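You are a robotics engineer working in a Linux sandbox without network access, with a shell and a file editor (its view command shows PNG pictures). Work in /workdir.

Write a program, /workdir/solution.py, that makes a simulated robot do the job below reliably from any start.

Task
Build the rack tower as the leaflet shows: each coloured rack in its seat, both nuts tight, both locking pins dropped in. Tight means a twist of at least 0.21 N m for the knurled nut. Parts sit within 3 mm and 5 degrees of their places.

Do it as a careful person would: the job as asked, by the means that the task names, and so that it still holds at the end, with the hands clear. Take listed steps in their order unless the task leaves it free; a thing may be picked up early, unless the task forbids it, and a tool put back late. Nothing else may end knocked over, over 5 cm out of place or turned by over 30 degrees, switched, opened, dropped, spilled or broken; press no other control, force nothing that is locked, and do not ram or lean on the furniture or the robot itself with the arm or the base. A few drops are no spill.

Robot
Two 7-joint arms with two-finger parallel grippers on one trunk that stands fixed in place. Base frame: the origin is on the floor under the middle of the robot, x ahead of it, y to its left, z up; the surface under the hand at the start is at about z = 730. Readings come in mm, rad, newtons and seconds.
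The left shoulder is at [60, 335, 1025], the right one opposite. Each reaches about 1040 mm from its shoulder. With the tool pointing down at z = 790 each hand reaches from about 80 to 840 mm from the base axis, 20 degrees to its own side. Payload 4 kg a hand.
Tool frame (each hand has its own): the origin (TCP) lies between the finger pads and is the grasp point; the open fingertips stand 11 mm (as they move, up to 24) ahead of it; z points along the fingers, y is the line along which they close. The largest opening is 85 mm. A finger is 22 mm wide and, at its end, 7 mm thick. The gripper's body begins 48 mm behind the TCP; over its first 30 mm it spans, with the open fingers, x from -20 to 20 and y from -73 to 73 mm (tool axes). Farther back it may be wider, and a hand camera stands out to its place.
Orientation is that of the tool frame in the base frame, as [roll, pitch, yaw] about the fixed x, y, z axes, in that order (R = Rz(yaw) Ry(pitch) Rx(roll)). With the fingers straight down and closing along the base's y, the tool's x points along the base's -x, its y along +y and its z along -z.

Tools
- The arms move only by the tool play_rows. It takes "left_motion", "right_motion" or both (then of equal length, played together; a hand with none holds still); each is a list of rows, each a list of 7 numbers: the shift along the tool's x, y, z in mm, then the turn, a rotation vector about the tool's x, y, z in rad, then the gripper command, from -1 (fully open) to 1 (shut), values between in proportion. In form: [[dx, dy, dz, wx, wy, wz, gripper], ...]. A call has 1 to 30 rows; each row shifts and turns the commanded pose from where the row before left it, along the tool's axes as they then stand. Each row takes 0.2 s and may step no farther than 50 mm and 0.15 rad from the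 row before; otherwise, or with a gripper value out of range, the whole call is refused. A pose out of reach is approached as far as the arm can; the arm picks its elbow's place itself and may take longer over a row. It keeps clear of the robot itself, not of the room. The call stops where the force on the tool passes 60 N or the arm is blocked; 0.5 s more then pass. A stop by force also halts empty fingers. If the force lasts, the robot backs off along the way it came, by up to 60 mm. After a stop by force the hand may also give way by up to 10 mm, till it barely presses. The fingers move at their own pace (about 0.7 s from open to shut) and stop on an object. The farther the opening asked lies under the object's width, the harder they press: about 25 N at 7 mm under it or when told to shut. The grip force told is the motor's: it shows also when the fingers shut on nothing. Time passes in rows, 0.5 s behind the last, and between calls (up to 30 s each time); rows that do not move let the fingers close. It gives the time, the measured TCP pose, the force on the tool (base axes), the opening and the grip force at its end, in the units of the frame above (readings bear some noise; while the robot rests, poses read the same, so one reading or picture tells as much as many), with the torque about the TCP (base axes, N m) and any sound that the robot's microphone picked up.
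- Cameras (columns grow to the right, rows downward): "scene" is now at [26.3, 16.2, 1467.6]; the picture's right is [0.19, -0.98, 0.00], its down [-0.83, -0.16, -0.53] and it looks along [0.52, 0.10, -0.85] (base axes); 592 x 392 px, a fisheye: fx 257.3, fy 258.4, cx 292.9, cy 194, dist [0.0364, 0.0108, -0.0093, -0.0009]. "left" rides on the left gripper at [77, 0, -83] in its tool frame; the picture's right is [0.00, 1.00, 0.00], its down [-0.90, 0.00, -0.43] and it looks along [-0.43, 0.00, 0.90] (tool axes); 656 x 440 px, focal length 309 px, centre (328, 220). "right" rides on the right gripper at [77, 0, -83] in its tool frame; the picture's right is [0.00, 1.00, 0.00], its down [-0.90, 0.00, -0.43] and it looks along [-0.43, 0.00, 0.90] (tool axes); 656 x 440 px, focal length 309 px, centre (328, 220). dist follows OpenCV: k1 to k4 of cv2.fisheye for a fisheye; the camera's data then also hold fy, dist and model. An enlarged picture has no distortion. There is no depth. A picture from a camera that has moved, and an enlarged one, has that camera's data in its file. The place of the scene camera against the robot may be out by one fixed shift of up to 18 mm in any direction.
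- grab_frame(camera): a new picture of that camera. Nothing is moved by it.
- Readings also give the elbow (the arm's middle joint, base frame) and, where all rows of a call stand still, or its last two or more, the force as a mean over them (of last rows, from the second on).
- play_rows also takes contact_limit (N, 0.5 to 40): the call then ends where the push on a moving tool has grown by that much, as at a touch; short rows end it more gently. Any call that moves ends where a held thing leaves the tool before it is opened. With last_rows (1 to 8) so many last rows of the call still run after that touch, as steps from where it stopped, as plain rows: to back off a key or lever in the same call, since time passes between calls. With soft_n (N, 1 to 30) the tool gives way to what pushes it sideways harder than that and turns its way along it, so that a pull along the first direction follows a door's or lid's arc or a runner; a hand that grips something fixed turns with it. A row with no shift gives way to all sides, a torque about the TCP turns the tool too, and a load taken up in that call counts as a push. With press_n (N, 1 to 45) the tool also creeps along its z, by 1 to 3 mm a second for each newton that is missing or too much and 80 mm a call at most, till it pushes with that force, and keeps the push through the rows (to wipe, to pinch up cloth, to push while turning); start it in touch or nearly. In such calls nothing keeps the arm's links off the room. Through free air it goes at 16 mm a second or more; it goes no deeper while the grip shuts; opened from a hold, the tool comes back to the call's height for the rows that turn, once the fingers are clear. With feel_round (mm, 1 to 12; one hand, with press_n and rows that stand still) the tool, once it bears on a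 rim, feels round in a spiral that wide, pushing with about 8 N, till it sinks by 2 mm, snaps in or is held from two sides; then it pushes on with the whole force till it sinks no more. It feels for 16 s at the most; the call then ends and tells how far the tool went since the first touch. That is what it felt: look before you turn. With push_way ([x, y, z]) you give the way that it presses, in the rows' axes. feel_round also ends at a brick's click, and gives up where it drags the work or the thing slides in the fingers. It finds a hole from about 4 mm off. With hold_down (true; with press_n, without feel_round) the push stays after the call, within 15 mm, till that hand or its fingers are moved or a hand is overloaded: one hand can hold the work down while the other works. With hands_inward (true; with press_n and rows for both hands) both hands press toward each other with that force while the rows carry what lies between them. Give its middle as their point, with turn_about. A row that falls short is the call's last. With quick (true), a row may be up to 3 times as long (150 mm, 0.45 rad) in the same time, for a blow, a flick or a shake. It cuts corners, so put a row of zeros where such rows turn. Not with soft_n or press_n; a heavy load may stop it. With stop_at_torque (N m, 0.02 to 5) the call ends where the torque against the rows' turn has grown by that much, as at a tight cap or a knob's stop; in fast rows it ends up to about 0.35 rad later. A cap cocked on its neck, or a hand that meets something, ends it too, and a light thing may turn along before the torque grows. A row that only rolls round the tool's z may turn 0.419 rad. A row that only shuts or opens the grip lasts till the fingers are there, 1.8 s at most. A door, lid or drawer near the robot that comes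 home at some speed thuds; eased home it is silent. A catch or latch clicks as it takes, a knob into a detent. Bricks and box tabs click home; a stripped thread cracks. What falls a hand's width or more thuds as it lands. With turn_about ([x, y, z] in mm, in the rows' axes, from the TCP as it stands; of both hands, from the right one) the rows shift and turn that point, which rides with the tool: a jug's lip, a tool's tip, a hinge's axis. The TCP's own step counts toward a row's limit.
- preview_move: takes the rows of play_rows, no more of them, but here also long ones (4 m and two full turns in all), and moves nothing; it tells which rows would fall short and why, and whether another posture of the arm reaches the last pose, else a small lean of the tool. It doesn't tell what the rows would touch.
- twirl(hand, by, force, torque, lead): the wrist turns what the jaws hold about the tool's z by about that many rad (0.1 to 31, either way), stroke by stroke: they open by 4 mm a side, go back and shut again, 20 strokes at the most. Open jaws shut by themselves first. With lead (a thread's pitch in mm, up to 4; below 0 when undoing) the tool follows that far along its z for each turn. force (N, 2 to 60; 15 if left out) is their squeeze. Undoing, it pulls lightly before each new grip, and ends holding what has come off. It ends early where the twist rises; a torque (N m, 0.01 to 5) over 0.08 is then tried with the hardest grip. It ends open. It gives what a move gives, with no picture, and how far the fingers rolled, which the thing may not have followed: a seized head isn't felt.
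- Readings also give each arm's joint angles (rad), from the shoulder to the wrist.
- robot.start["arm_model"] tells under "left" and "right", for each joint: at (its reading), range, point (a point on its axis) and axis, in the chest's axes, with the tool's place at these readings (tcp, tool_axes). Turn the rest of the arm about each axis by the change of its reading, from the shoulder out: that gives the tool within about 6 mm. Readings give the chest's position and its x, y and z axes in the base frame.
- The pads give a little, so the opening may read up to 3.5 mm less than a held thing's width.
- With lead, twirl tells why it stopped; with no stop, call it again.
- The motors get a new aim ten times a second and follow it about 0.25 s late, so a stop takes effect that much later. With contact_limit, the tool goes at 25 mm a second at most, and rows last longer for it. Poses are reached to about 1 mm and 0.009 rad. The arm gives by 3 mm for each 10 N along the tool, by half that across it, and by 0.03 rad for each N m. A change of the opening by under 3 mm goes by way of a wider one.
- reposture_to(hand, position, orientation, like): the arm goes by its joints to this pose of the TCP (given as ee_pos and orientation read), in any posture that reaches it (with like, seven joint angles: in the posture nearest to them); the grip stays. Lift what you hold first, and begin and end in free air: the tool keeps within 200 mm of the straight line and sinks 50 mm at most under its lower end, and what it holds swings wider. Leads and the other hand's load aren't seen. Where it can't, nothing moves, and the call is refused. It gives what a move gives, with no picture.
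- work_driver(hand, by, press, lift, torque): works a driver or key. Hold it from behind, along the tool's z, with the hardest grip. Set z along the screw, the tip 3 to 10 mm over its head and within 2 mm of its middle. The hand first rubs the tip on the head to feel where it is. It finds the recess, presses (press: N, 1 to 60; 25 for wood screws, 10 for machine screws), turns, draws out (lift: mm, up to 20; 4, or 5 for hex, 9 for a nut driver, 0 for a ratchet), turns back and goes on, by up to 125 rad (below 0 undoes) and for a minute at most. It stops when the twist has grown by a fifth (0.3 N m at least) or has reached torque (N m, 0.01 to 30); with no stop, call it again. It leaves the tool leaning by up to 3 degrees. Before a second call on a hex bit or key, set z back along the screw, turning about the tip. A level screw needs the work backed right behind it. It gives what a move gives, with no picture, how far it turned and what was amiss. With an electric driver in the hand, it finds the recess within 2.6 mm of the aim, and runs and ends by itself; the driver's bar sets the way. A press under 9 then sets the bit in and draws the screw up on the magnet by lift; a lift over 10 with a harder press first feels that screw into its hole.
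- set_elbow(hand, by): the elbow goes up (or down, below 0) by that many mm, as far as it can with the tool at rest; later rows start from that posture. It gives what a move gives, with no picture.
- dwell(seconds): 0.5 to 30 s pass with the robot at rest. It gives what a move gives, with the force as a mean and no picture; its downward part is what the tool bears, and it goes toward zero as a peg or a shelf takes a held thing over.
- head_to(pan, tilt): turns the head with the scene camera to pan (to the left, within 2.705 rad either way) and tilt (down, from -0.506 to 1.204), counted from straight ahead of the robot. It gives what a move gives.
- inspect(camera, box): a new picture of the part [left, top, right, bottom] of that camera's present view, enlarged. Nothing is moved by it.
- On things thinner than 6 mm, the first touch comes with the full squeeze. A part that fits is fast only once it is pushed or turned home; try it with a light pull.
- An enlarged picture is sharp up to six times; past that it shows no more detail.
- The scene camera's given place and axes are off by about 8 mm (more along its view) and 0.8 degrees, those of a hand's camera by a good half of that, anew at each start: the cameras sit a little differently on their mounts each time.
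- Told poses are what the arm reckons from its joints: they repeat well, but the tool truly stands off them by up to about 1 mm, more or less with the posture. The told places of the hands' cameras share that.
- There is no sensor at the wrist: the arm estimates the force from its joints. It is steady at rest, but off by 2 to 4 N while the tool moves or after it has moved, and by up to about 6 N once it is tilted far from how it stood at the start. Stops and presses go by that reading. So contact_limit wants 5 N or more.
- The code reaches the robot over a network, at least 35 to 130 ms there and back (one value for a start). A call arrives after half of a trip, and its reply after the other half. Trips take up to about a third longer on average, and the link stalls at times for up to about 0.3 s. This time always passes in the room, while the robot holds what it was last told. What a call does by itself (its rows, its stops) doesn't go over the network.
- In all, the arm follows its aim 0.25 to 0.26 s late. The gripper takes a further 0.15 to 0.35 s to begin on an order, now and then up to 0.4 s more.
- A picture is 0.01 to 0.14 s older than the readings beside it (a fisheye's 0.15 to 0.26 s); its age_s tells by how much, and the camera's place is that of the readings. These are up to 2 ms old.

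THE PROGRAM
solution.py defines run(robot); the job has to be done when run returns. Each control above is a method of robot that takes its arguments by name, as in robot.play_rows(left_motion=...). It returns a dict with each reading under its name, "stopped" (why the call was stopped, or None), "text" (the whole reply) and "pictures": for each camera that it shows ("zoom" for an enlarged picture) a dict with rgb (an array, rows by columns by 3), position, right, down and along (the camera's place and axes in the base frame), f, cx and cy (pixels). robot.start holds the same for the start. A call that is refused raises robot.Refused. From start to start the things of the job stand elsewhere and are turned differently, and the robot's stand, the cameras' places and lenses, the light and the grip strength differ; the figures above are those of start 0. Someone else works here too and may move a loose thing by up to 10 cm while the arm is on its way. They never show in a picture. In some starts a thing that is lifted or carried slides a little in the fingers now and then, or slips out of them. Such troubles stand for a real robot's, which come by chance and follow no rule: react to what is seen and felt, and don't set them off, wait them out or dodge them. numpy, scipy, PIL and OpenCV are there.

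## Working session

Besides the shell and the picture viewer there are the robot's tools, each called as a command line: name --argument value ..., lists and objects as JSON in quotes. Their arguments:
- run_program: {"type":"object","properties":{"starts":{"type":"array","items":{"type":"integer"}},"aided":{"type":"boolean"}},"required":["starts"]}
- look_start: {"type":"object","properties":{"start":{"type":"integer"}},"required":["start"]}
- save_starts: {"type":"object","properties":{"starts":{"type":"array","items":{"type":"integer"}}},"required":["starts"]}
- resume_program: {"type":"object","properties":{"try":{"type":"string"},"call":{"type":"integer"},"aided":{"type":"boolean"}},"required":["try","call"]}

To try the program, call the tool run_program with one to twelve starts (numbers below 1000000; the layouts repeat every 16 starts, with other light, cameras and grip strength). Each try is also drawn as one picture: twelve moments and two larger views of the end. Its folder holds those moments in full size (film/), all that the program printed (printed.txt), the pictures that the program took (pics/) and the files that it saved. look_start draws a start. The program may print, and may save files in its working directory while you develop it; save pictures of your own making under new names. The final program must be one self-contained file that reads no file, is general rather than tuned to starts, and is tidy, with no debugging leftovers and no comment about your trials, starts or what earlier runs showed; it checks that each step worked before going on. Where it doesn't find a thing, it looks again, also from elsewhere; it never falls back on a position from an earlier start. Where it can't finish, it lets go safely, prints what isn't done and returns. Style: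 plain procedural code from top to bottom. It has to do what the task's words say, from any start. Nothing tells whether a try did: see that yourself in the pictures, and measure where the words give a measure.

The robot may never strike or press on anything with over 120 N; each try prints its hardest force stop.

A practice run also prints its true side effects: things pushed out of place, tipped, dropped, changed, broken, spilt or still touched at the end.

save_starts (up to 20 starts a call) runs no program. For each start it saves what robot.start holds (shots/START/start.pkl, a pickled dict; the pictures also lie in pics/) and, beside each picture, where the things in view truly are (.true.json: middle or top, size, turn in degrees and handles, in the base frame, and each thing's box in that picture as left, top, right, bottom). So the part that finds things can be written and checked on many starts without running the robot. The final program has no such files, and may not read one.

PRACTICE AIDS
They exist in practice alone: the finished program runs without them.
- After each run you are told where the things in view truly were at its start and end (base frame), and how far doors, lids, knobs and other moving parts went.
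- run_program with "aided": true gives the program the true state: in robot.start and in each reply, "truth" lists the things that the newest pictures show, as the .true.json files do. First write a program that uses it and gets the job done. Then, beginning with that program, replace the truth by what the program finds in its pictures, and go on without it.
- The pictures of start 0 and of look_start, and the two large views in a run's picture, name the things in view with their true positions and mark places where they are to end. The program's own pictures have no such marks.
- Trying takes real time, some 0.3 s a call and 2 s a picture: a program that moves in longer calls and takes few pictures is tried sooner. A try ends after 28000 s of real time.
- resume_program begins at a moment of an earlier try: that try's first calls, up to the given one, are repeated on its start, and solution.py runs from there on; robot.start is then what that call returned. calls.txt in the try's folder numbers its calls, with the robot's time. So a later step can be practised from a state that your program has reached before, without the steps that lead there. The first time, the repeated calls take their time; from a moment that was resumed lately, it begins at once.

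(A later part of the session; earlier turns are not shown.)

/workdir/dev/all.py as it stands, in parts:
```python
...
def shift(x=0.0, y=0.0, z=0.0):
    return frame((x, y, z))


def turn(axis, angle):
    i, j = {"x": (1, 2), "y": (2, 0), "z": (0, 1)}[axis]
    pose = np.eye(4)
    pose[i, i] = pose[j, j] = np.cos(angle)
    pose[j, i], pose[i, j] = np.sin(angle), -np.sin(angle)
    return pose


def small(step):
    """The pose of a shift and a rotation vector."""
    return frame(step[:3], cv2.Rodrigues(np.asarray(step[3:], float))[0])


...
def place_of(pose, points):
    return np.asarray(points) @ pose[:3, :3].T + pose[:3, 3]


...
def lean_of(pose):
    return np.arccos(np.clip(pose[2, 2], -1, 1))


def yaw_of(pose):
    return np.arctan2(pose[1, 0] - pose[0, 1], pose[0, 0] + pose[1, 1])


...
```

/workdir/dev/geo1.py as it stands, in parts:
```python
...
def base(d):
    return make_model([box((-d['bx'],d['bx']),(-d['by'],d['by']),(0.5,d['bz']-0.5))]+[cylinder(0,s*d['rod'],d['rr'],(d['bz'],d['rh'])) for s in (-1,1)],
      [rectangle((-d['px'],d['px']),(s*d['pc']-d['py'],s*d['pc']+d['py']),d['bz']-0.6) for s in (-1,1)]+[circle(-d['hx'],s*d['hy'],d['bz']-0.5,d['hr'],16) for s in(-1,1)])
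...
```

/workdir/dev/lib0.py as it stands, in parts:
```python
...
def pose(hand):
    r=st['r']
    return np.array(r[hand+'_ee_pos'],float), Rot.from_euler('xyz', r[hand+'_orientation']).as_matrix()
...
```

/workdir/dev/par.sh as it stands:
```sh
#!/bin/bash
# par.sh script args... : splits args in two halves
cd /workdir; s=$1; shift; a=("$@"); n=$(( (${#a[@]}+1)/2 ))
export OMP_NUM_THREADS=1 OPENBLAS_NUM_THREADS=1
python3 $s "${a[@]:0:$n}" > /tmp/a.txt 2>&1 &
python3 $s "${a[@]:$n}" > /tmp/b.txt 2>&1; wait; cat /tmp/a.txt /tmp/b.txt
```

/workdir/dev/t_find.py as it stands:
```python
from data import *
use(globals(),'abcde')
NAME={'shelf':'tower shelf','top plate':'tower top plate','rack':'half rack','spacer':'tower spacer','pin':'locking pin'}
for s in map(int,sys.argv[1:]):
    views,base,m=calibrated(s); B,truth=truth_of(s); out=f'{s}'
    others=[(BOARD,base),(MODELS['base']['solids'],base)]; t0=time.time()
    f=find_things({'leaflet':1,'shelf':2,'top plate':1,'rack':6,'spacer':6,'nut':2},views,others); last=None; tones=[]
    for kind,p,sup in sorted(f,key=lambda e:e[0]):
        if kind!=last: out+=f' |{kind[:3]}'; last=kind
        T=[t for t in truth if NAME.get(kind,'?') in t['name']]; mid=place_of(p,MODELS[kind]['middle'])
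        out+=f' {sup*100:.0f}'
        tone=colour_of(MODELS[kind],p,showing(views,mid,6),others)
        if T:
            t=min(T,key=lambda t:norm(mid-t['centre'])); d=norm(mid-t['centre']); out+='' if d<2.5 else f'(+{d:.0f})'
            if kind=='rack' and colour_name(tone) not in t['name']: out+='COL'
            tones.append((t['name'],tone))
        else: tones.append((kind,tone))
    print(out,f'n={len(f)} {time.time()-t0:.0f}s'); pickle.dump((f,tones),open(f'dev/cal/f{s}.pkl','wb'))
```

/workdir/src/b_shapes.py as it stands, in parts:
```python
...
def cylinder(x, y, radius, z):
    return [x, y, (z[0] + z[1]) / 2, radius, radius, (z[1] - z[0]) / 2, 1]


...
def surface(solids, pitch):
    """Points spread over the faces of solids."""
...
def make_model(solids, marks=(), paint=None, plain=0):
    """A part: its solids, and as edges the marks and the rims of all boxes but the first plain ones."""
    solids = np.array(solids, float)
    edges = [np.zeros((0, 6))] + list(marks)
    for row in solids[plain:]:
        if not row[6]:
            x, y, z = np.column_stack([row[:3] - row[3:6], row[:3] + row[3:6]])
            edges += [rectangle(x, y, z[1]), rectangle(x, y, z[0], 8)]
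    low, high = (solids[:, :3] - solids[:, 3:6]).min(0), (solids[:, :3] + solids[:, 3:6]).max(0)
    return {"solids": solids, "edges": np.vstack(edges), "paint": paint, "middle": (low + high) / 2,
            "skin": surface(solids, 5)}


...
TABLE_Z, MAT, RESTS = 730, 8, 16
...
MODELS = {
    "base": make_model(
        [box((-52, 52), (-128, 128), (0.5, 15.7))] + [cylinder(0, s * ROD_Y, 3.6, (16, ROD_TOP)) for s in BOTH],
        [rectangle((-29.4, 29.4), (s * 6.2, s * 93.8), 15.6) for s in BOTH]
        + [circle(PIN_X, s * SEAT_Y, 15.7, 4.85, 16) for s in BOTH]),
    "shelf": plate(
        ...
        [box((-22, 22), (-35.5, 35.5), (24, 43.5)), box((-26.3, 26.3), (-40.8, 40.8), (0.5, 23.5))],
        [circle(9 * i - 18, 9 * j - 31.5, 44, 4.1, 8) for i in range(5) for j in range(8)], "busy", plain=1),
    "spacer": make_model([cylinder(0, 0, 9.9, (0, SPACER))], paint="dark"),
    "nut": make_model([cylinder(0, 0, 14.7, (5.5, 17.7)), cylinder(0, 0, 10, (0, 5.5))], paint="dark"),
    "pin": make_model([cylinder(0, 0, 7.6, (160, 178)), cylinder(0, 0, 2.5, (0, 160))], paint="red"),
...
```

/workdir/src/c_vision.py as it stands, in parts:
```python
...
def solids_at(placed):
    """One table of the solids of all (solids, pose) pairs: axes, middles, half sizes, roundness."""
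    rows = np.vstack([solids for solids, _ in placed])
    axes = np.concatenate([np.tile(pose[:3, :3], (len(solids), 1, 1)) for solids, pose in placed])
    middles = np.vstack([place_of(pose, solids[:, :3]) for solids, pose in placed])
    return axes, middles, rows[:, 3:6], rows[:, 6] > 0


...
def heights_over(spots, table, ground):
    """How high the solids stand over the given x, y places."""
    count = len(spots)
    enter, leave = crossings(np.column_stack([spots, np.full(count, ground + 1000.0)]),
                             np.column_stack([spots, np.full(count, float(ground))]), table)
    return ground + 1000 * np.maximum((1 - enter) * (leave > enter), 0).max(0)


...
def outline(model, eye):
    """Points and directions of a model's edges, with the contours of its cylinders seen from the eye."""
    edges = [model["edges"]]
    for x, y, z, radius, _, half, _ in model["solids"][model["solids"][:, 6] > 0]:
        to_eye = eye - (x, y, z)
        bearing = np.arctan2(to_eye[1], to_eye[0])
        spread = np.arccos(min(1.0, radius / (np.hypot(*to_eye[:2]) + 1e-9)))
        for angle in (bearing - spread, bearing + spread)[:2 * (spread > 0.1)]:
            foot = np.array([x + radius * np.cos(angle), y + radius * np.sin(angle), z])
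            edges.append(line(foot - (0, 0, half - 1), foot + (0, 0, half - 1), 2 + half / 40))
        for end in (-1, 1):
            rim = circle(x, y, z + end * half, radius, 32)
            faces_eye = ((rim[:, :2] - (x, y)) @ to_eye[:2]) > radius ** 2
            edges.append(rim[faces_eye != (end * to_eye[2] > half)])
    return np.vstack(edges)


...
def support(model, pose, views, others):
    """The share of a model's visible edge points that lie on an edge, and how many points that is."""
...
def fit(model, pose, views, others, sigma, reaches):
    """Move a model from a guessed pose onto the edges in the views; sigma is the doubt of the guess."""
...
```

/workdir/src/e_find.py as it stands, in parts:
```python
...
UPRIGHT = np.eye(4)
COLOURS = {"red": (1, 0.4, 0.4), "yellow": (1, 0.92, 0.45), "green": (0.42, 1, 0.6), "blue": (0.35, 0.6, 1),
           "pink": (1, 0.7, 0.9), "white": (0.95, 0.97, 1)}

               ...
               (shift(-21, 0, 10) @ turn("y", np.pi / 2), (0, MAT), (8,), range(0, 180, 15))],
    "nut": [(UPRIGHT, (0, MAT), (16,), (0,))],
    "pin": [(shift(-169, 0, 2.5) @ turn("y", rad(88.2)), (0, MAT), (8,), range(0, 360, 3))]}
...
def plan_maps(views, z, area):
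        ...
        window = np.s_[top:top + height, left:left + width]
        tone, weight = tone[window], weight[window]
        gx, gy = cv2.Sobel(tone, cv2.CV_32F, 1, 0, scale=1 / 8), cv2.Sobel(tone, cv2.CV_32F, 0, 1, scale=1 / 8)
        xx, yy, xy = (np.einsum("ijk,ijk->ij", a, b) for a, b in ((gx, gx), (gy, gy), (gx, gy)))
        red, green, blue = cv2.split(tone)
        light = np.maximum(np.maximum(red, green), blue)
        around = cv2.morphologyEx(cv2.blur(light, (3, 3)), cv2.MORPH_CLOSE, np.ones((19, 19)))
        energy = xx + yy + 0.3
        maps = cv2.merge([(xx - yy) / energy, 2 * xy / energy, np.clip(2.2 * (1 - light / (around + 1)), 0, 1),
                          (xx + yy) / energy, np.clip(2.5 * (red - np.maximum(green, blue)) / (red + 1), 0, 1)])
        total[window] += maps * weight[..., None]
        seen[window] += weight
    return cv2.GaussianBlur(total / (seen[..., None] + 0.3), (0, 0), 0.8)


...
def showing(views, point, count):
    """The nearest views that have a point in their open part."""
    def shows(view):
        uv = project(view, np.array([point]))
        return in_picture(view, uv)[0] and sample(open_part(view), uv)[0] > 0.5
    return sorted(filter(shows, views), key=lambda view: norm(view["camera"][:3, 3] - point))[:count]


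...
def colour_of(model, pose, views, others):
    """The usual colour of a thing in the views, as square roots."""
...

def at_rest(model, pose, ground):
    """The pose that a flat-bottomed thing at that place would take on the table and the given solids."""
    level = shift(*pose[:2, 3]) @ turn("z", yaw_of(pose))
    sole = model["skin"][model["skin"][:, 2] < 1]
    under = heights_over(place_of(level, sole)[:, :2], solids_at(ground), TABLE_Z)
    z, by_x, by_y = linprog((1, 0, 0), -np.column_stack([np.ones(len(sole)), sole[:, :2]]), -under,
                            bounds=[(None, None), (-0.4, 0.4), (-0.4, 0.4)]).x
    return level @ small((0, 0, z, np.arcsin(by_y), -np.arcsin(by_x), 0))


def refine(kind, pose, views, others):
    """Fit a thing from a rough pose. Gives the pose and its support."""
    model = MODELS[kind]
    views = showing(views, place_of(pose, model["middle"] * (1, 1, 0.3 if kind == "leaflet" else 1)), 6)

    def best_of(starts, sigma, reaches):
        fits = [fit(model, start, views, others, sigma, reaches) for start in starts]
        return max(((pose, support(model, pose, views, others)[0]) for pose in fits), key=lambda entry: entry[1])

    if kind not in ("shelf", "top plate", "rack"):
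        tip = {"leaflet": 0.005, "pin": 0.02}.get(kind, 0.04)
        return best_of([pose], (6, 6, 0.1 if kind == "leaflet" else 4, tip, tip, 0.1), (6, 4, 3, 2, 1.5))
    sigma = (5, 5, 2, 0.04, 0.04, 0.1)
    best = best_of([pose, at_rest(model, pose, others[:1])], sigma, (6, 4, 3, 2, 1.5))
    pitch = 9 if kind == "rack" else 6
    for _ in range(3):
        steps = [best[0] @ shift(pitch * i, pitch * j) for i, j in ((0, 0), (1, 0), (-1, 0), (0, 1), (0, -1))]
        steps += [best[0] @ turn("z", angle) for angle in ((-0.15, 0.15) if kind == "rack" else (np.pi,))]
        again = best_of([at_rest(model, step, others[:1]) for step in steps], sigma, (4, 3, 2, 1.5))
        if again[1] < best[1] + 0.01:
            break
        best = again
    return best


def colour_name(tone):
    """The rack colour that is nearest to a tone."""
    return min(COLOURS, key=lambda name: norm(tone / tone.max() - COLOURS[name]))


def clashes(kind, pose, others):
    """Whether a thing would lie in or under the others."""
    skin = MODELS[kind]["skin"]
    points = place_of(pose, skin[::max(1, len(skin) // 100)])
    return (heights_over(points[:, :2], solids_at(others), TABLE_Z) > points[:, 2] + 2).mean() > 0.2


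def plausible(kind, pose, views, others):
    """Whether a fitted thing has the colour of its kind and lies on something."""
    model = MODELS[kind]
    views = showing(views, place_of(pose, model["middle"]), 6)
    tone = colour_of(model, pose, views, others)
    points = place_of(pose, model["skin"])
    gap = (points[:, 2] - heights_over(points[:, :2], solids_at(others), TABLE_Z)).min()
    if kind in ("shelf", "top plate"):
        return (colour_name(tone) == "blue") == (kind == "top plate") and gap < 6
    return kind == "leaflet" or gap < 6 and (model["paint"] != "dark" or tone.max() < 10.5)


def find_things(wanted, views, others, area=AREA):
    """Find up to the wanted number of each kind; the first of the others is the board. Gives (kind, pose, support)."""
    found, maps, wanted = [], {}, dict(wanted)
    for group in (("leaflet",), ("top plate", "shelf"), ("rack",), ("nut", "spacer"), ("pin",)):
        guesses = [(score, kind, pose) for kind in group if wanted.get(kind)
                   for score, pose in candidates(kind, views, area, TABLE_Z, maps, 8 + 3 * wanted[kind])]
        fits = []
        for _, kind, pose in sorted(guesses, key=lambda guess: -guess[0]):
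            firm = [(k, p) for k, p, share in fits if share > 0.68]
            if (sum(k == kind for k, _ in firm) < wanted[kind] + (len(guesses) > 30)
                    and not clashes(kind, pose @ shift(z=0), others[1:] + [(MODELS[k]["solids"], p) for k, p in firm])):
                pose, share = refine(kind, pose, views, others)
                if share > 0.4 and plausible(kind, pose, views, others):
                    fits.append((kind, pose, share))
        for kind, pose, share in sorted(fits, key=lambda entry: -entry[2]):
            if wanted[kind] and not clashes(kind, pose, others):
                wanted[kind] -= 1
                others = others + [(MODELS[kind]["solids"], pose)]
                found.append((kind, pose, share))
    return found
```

```bash
cd /workdir && python3 - <<'E'
s=open('src/b_shapes.py').read()
s=s.replace('''"""A part: its solids, and as edges the marks and the rims of all boxes but the first plain ones."""''','''"""A part: its solids, and as edges the marks and the rims of all solids but the first plain ones."""''')
s=s.replace('''            "skin": surface(solids, 5)}''','''            "skin": surface(solids, 5), "cylinders": [row for row in solids[plain:] if row[6]]}''')
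s=s.replace('''make_model([cylinder(0, 0, 14.7, (5.5, 17.7)), cylinder(0, 0, 10, (0, 5.5))], paint="dark")''','''make_model([cylinder(0, 0, 8.7, (0, 5.5)), cylinder(0, 0, 14.7, (5.5, 17.8))], paint="dark", plain=1)''')
s=s.replace('"busy", plain=1','"gay", plain=1').replace('"gay"','"bright"')
open('src/b_shapes.py','w').write(s)
s=open('src/c_vision.py').read()
s=s.replace('model["solids"][model["solids"][:, 6] > 0]:','model["cylinders"]:')
open('src/c_vision.py','w').write(s)
s=open('src/e_find.py').read()
s=s.replace('"busy"','"bright"')
s=s.replace('''        maps = cv2.merge([(xx - yy) / energy, 2 * xy / energy, np.clip(2.2 * (1 - light / (around + 1)), 0, 1),
                          (xx + yy) / energy, np.clip(2.5 * (red - np.maximum(green, blue)) / (red + 1), 0, 1)])
''','''        coloured = (light - np.minimum(np.minimum(red, green), blue) - 2.5) / 2.5
        knobbly = cv2.blur((xx + yy) / energy, (5, 5)) * np.clip(light / 4 - 2, 0, 1) * 1.5
        paints = [2.2 * (1 - light / (around + 1)), np.maximum(coloured, knobbly),
                  2.5 * (red - np.maximum(green, blue)) / (red + 1)]
        maps = cv2.merge([(xx - yy) / energy, 2 * xy / energy] + [np.clip(paint, 0, 1) for paint in paints])
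''')
s=s.replace('''    "nut": [(UPRIGHT, (0, MAT), (16,), (0,))],''','''    "nut": [(UPRIGHT, (0, MAT), (16,), (0,)),
            (shift(-11.6, 0, 14.7) @ turn("y", np.pi / 2), (0, MAT), (16,), range(0, 180, 15))],''')
a=s.index('def at_rest('); b=s.index('def colour_name(')
s=s[:a]+'''def at_rest(model, pose, ground):
    """The pose that a thing at that place would sink to on the table and the given solids."""
    if lean_of(pose) > 0.8:
        points = place_of(pose, model["skin"])
        return shift(z=(heights_over(points[:, :2], solids_at(ground), TABLE_Z) - points[:, 2]).max()) @ pose
    level = shift(*pose[:2, 3]) @ turn("z", yaw_of(pose))
    sole = model["skin"][model["skin"][:, 2] < 6]
    under = heights_over(place_of(level, sole)[:, :2], solids_at(ground), TABLE_Z)
    z, by_x, by_y = linprog((1, 0, 0), -np.column_stack([np.ones(len(sole)), sole[:, :2]]), sole[:, 2] - under,
                            bounds=[(None, None), (-0.4, 0.4), (-0.4, 0.4)]).x
    return level @ small((0, 0, z, np.arcsin(by_y), -np.arcsin(by_x), 0))


def collar_down(pose, views, others):
    """A nut's pose with its brass collar at the end where the views show it."""
    collar = {"skin": surface(MODELS["nut"]["solids"][:1], 3), "middle": (0, 0, 2), "paint": "brass"}
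    poses = pose, pose @ shift(z=23.3) @ turn("x", np.pi)
    tones = [colour_of(collar, each, views, others) for each in poses]
    warmth = [(tone[0] - tone[2]) / tone.max() for tone in tones]
    return poses[int(warmth[1] > warmth[0] + (0.3 if lean_of(pose) < 0.8 else 0))]


def refine(kind, pose, views, others):
    """Fit a thing from a rough pose; the first of the others is the board. Gives the pose and its support."""
    model = MODELS[kind]
    views = showing(views, place_of(pose, model["middle"] * (1, 1, 0.3 if kind in ("leaflet", "pin") else 1)), 6)

    def best_of(starts, sigma, reaches):
        fits = [fit(model, start, views, others, sigma, reaches) for start in starts]
        return max(((pose, support(model, pose, views, others)[0]) for pose in fits), key=lambda entry: entry[1])

    if kind == "leaflet":
        return best_of([pose], (6, 6, 0.1, 0.005, 0.005, 0.1), (6, 4, 3, 2, 1.5))
    if kind == "pin" and lean_of(pose) < 0.8:
        leans = [(a, b) for a in np.arange(-3, 4) * 0.06 for b in np.arange(-3, 4) * 0.06 if np.hypot(a, b) < 0.2]
        return best_of([pose @ small((0, 0, 0, a, b, 0)) for a, b in leans], (3, 3, 1, 0.03, 0.03, 0.01), (6, 4, 2, 1.5))
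    sigma = (5, 5, 1.5, 0.04, 0.04, 0.1)
    best = best_of([pose, at_rest(model, pose, others[:1])], sigma, (6, 4, 3, 2, 1.5))
    pitch = {"rack": 9, "shelf": 6, "top plate": 6}.get(kind, 3)
    spins = {"rack": (-0.15, 0.15), "shelf": (np.pi,), "top plate": (np.pi,)}.get(kind, ())
    for _ in range(3):
        heading = turn("z", yaw_of(best[0]))
        steps = [shift(*place_of(heading, (pitch * i, pitch * j, 0))) @ best[0]
                 for i, j in ((0, 0), (1, 0), (-1, 0), (0, 1), (0, -1))]
        steps += [best[0] @ turn("z", spin) for spin in spins]
        again = best_of([at_rest(model, step, others[:1]) for step in steps], sigma, (4, 3, 2, 1.5))
        if again[1] < best[1] + 0.01:
            break
        best = again
    return (collar_down(best[0], views, others), best[1]) if kind == "nut" else best


'''+s[b:]
s=s.replace('''and gap < 6
    return kind == "leaflet" or gap < 6 and (model["paint"] != "dark" or tone.max() < 10.5)''','''and gap < 6
    return kind == "leaflet" or gap < 6 and (model["paint"] != "dark" or tone.max() < 11)''')
s=s.replace('''COLOURS = {"red": (1, 0.4, 0.4), "yellow": (1, 0.92, 0.45), "green": (0.42, 1, 0.6), "blue": (0.35, 0.6, 1),
           "pink": (1, 0.7, 0.9), "white": (0.95, 0.97, 1)}''','''COLOURS = {"red": (1, 0.44, 0.5), "yellow": (1, 0.91, 0.5), "green": (0.44, 1, 0.71), "blue": (0.35, 0.6, 1),
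           "pink": (1, 0.65, 0.87), "white": (0.95, 0.97, 1)}''')
s=s.replace("clashes(kind, pose @ shift(z=0), others","clashes(kind, pose, others")
open('src/e_find.py','w').write(s)
s=open('dev/t_find.py').read()
s=s.replace("        tone=colour_of","        if kind=='nut' and lean_of(p)>.1: out+=f'[{np.degrees(lean_of(p)):.0f} {p[:2,2].round(1)}]'\n        tone=colour_of")
s=s.replace("    print(out,","    for x in (24,84):\n        p,sup=refine('pin',base@shift(x,-406,4),views,others); out+=f' pin {sup*100:.0f}/{np.degrees(lean_of(p)):.0f}'\n    print(out,")
open('dev/t_find.py','w').write(s)
E
dev/par.sh dev/t_find.py $(seq 0 15)
```

```text
0 |lea 82 |nut 94 88 |rac 81 76 72 72 65 57 |she 71 70 |spa 94 93 92 90 64 56(+4) |top 84 pin 71/1 pin 69/1 n=18 40s
1 |lea 68 |nut 77 70[35 [-0.6 -0. ]] |rac 85 80 75 72 70 68 |she 81 73 |spa 91 90 89 81(+7) 73 73 |top 81 pin 73/1 pin 63/1 n=18 33s
2 |lea 79 |nut 94[7 [-0.1 -0.1]] 89 |rac 81 77 76 69 66 43(+15) |she 73 71 |spa 92 91 88 70(+20) 67 65 |top 69 pin 68/1 pin 74/1 n=18 40s
3 |lea 81 |nut 95 93 |rac 82 82 79 76 71 66 |she 75 73 |spa 97 97 94 93 89 72 |top 81 pin 76/1 pin 83/0 n=18 45s
4 |lea 69 |nut 91 86 |rac 79 79 78 74 69 61 |she 73 70 |spa 96 96 87 80 80(+3) 63 |top 84 pin 73/1 pin 69/1 n=18 45s
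5 |lea 78 |nut 90 90[90 [-1. -0.]] |rac 85 81 80 73 69 65 |she 74 73 |spa 95 92 92 87 82 68 |top 82 pin 75/1 pin 74/2 n=18 46s
6 |lea 71 |nut 88 69[9 [-0.1 -0.1]] |rac 73 69 69 65 63 61 |she 76 71 |spa 91 90 90 82 80 78 |top 74 pin 67/1 pin 74/1 n=18 45s
7 |lea 78 |nut 90 88[15 [-0.3 -0. ]] |rac 82 78 76 73 69 67 |she 73 72 |spa 97 96 94(+3) 93 93 85 |top 84 pin 74/1 pin 83/1 n=18 43s
8 |lea 79 |nut 92 92 |rac 81 79 77 71 71 66 |she 71 69 |spa 83 80 79 77 77 58 |top 78(+3) pin 74/1 pin 79/1 n=18 42s
9 |lea 86 |nut 95 93 |rac 86 79 78 78 76 75 |she 75 73 |spa 95 94 90(+3) 89 88 76 |top 87 pin 73/1 pin 75/1 n=18 37s
10 |lea 80 |nut 88 86 |rac 91 80 79 79 78 76 |she 74 70 |spa 91 87 85 75 75 70 |top 82 pin 71/1 pin 77/1 n=18 38s
11 |lea 69 |nut 87[7 [0.1 0.1]] 66 |rac 70 64 61 56 55 43 |she 76 73 |spa 87(+4) 81(+3) 75(+4) 73 71 64(+545) |top 76 pin 71/1 pin 73/1 n=18 46s
12 |lea 71 |nut 85 82[6 [0.  0.1]] |rac 75 73 72 68 63 60(+4) |she 64 61 |spa 92 90 85 80 74 65 |top 78 pin 67/1 pin 65/1 n=18 55s
13 |lea 79 |nut 94 82 |rac 90 79 77 76 70 66 |she 75 74 |spa 97 91 81 79 72 55(+3) |top 78 pin 72/1 pin 78/1 n=18 43s
14 |lea 79 |nut 94 94 |rac 77 73 73 69 67 66 |she 72 70 |spa 89(+4) 88 85 68 64(+468) 64 |top 80 pin 61/0 pin 76/1 n=18 44s
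15 |lea 72 |nut 88[6 [0.1 0.1]] 66 |rac 78 71 67 65 63 59 |she 74 72 |spa 95(+3) 94 77 75(+4) 71(+3) 61 |top 83 pin 71/1 pin 68/2 n=18 46s
```

```bash
cd /workdir; ls; wc -l src/* dev/*.py; cat src/a_head.py src/b_shapes.py
```

```text
dev
pics
runs
shots
solution.py
src
start0
view
    62 src/a_head.py
   144 src/b_shapes.py
   204 src/c_vision.py
    68 src/d_arms.py
   288 src/e_find.py
   766 dev/all.py
    19 dev/collect.py
    22 dev/data.py
    23 dev/fix1.py
    54 dev/geo1.py
    12 dev/geo2.py
    45 dev/geo3.py
    33 dev/leaf1.py
    41 dev/lib0.py
    41 dev/lib1.py
    49 dev/lib2.py
    13 dev/mont.py
     9 dev/t1.py
    39 dev/t2.py
     9 dev/t_base.py
    16 dev/t_cand.py
    21 dev/t_find.py
    17 dev/t_miss.py
     9 dev/t_show.py
    40 dev/tools.py
    17 dev/util.py
  2061 total
"""Build the rack tower of the leaflet with two arms and their hand cameras.

Lengths are in mm, angles in rad, and poses are 4 x 4 matrices in the base frame.
A part's own frame lies under its middle, with the axes it has in the finished
tower: x away from the robot, y along the plates, z up.
"""
import cv2
import numpy as np
from scipy.optimize import linprog
from scipy.spatial.transform import Rotation

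inv = np.linalg.inv
norm = np.linalg.norm
rad = np.radians


# ------------------------------------------------------------------ poses

def frame(place=(0, 0, 0), axes=np.eye(3)):
    pose = np.eye(4)
    pose[:3, :3], pose[:3, 3] = axes, place
    return pose


def shift(x=0.0, y=0.0, z=0.0):
    return frame((x, y, z))


def turn(axis, angle):
    i, j = {"x": (1, 2), "y": (2, 0), "z": (0, 1)}[axis]
    pose = np.eye(4)
    pose[i, i] = pose[j, j] = np.cos(angle)
    pose[j, i], pose[i, j] = np.sin(angle), -np.sin(angle)
    return pose


def small(step):
    """The pose of a shift and a rotation vector."""
    return frame(step[:3], cv2.Rodrigues(np.asarray(step[3:], float))[0])


def rotation_vector(axes):
    return Rotation.from_matrix(axes[:3, :3]).as_rotvec()


def place_of(pose, points):
    return np.asarray(points) @ pose[:3, :3].T + pose[:3, 3]


def apart(a, b):
    """Distance and angle between two poses."""
    return norm(a[:3, 3] - b[:3, 3]), norm(rotation_vector(a[:3, :3].T @ b[:3, :3]))


def lean_of(pose):
    return np.arccos(np.clip(pose[2, 2], -1, 1))


def yaw_of(pose):
    return np.arctan2(pose[1, 0] - pose[0, 1], pose[0, 0] + pose[1, 1])


# ------------------------------------------------------------------ shapes

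def box(x, y, z):
    """A solid from its ranges: middle, half sizes, and 0 for a box or 1 for an upright cylinder."""
    low, high = np.sort(np.array([x, y, z], float)).T
    return [*(low + high) / 2, *(high - low) / 2, 0]


def cylinder(x, y, radius, z):
    return [x, y, (z[0] + z[1]) / 2, radius, radius, (z[1] - z[0]) / 2, 1]


def line(a, b, pitch):
    """Edge points from a to b, each with its direction."""
    a, b = np.array(a, float), np.array(b, float)
    count = max(1, int(round(norm(b - a) / pitch)))
    points = a + (b - a) * (np.arange(count)[:, None] + 0.5) / count
    return np.hstack([points, np.tile((b - a) / norm(b - a), (count, 1))])


def circle(x, y, z, radius, count):
    angle = (np.arange(count) + 0.5) * 2 * np.pi / count
    c, s = np.cos(angle), np.sin(angle)
    return np.column_stack([x + radius * c, y + radius * s, z + 0 * c, -s, c, 0 * c])


def rectangle(x, y, z, pitch=4):
    """The edge points of a level rectangle, without its rounded corners."""
    return np.vstack([line((x[0] + 2, v, z), (x[1] - 2, v, z), pitch) for v in y]
                     + [line((u, y[0] + 2, z), (u, y[1] - 2, z), pitch) for u in x])


def surface(solids, pitch):
    """Points spread over the faces of solids."""
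    points = []
    for row in solids:
        steps = [np.linspace(-1, 1, int(np.ceil(2 * half / pitch)) + 1) for half in row[3:6]]
        unit = np.stack(np.meshgrid(*steps), -1).reshape(-1, 3)
        unit = unit[np.abs(unit).max(1) == 1]
        if row[6]:
            unit[:, :2] *= (np.abs(unit[:, :2]).max(1) / (norm(unit[:, :2], axis=1) + 1e-9))[:, None]
        points.append(row[:3] + unit * row[3:6])
    return np.vstack(points)


def make_model(solids, marks=(), paint=None, plain=0):
    """A part: its solids, and as edges the marks and the rims of all solids but the first plain ones."""
    solids = np.array(solids, float)
    edges = [np.zeros((0, 6))] + list(marks)
    for row in solids[plain:]:
        if not row[6]:
            x, y, z = np.column_stack([row[:3] - row[3:6], row[:3] + row[3:6]])
            edges += [rectangle(x, y, z[1]), rectangle(x, y, z[0], 8)]
    low, high = (solids[:, :3] - solids[:, 3:6]).min(0), (solids[:, :3] + solids[:, 3:6]).max(0)
    return {"solids": solids, "edges": np.vstack(edges), "paint": paint, "middle": (low + high) / 2,
            "skin": surface(solids, 5), "cylinders": [row for row in solids[plain:] if row[6]]}


def finger_tip(opening):
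    """How far the fingertips stand ahead of the TCP."""
    return 24.4 - 13.4 * (opening / 85) ** 2.3


def gripper_solids(opening, margin=0.0):
    """The gripper in the tool frame; the first FINGER_SOLIDS are those that its own camera sees."""
    tip, gap = finger_tip(opening), opening / 2
    solids = [box((-16, 16), (-22, 22), (-90, -48))]
    for s in (-1, 1):
        solids += [box((-11, 11), (s * gap, s * (gap + 7)), (tip - 38, tip)),
                   box((-7.5, 7.5), (s * (gap + 7), s * (gap + 13)), (tip - 38, tip - 6)),
                   box((-14, 14), (s * (gap + 1), s * (gap + 19)), (tip - 52, tip - 34)),
                   box((-10, 10), (s * (gap + 19), s * (gap + 32)), (tip - 58, tip - 40)),
                   box((-20, 20), (s * (0.6 * gap + 2), s * (gap + 14)), (tip - 68, tip - 44)),
                   box((-20, 20), (s * (0.2 * gap + 3), s * (0.6 * gap + 18)), (-88, tip - 62)),
                   box((-9, 9), (s * (gap + 14), s * (53 + 0.48 * gap)), (tip - 75, tip - 52)),
                   box((-12, 12), (s * 30, s * (65 + 0.2 * gap)), (-100, tip - 72))]
    solids += [box((66, 103), (-21, 21), (-122, -85)), box((35, 70), (-12, 12), (-134, -104)),
               box((35, 86), (-46, 46), (-171, -143)), box((-58, -27), (-21, 21), (-125, -84)),
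               cylinder(0, 0, 40, (-350, -100))]
    solids = np.array(solids)
    solids[:, 3:6] += margin
    return solids


FINGER_SOLIDS = 17



# ------------------------------------------------------------------ the kit

BOTH = (1, -1)
TABLE_Z, MAT, RESTS = 730, 8, 16
ROD_Y, ROD_TOP, SEAT_Y, PIN_X = 112, 180.7, 50, -38
BASE_TOP, SHELF, TOP_PLATE, SPACER, POCKET = 16, 9, 8, 42, 4


def plate(thickness, solids, marks, handle):
    """A plate with its two tabs, four holes and a handle."""
    tabs = [box((-47.5, -29.7), (s * 39, s * 61), (0.5, thickness)) for s in BOTH]
    top = thickness - 0.3
    marks = marks + [rectangle((-29.7, 29.7), (-124.8, 124.8), top), rectangle((-29.7, 29.7), (-124.8, 124.8), 0.5, 9)]
    for s in BOTH:
        marks += [circle(0, s * ROD_Y, thickness, 4.7, 16), circle(PIN_X, s * SEAT_Y, thickness, 4.2, 12),
                  line((-47.4, s * 41, top), (-47.4, s * 59, top), 3),
                  line((-45.5, s * 39, top), (-31, s * 39, top), 3), line((-45.5, s * 61, top), (-31, s * 61, top), 3)]
    marks = np.vstack(marks)
    under_tab = (np.abs(marks[:, 0] + 29.7) < 0.1) & (np.abs(np.abs(marks[:, 1]) - SEAT_Y) < 11)
    return make_model(solids + tabs + [handle], [marks[~under_tab]], plain=len(solids) + 2)


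MODELS = {
    "base": make_model(
        [box((-52, 52), (-128, 128), (0.5, 15.7))] + [cylinder(0, s * ROD_Y, 3.6, (16, ROD_TOP)) for s in BOTH],
        [rectangle((-29.4, 29.4), (s * 6.2, s * 93.8), 15.6) for s in BOTH]
        + [circle(PIN_X, s * SEAT_Y, 15.7, 4.85, 16) for s in BOTH]),
    "shelf": plate(
        SHELF,
        [box((-29.7, 29.7), y, (0.5, z)) for y, z in (((-124.8, 124.8), 5), ((-7, 7), 9), ((93, 124.8), 9),
                                                    ((-124.8, -93), 9))]
        + [box((s * 27.8, s * 29.7), (-93, 93), (5, 8.5)) for s in BOTH],
        [rectangle((-27.3, 27.3), (s * 8, s * 92), 5.2) for s in BOTH]
        + [line((-26, s * y, 9), (26, s * y, 9), 4) for s in BOTH for y in (6.3, 93.6)],
        box((-21.5, 21.5), (-2.5, 2.5), (9, 35))),
    "top plate": plate(
        TOP_PLATE,
        [box((-29.7, 29.7), (-124.8, 124.8), (0.5, 8))] + [cylinder(0, s * 33, 4.5, (8, 29)) for s in BOTH],
        [], box((-5, 5), (-40, 40), (29, 39.5))),
    "rack": make_model(
        [box((-22, 22), (-35.5, 35.5), (24, 43.5)), box((-26.3, 26.3), (-40.8, 40.8), (0.5, 23.5))],
        [circle(9 * i - 18, 9 * j - 31.5, 44, 4.1, 8) for i in range(5) for j in range(8)], "bright", plain=1),
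    "spacer": make_model([cylinder(0, 0, 9.9, (0, SPACER))], paint="dark"),
    "nut": make_model([cylinder(0, 0, 8.7, (0, 5.5)), cylinder(0, 0, 14.7, (5.5, 17.8))], paint="dark", plain=1),
    "pin": make_model([cylinder(0, 0, 7.6, (160, 178)), cylinder(0, 0, 2.5, (0, 160))], paint="red"),
    "leaflet": make_model(
        [box((0, 3), (-210, 210), (6, 303))],
        [line((0, -210, z), (0, 210, z), 12) for z in (6, 14, 101, 189)]
        + [line((0, y, low), (0, y, high), 6) for y, low, high in
           ((210, 6, 290), (-210, 6, 290), (100, 14, 276), (0, 101, 276), (-100, 101, 276), (-50, 14, 101))], plain=1)}

# The mat that the base is fixed on, in the base's frame, with its pegs, plate rests and pin holder.
MAT_X, MAT_Y = (-212, 122), (-425, 425)
BOARD = np.array([box(MAT_X, MAT_Y, (-MAT, 0)), box((4, 105), (-419, -391), (0, 43))]
                 + [cylinder(-105, y, 3, (0, 11)) for y in range(-125, 126, 50)]
                 + [box((x - 23, x + 23), (y - 4, y + 4), (0, 8)) for x in (-130, -25, 80) for y in (212, 368)])
```

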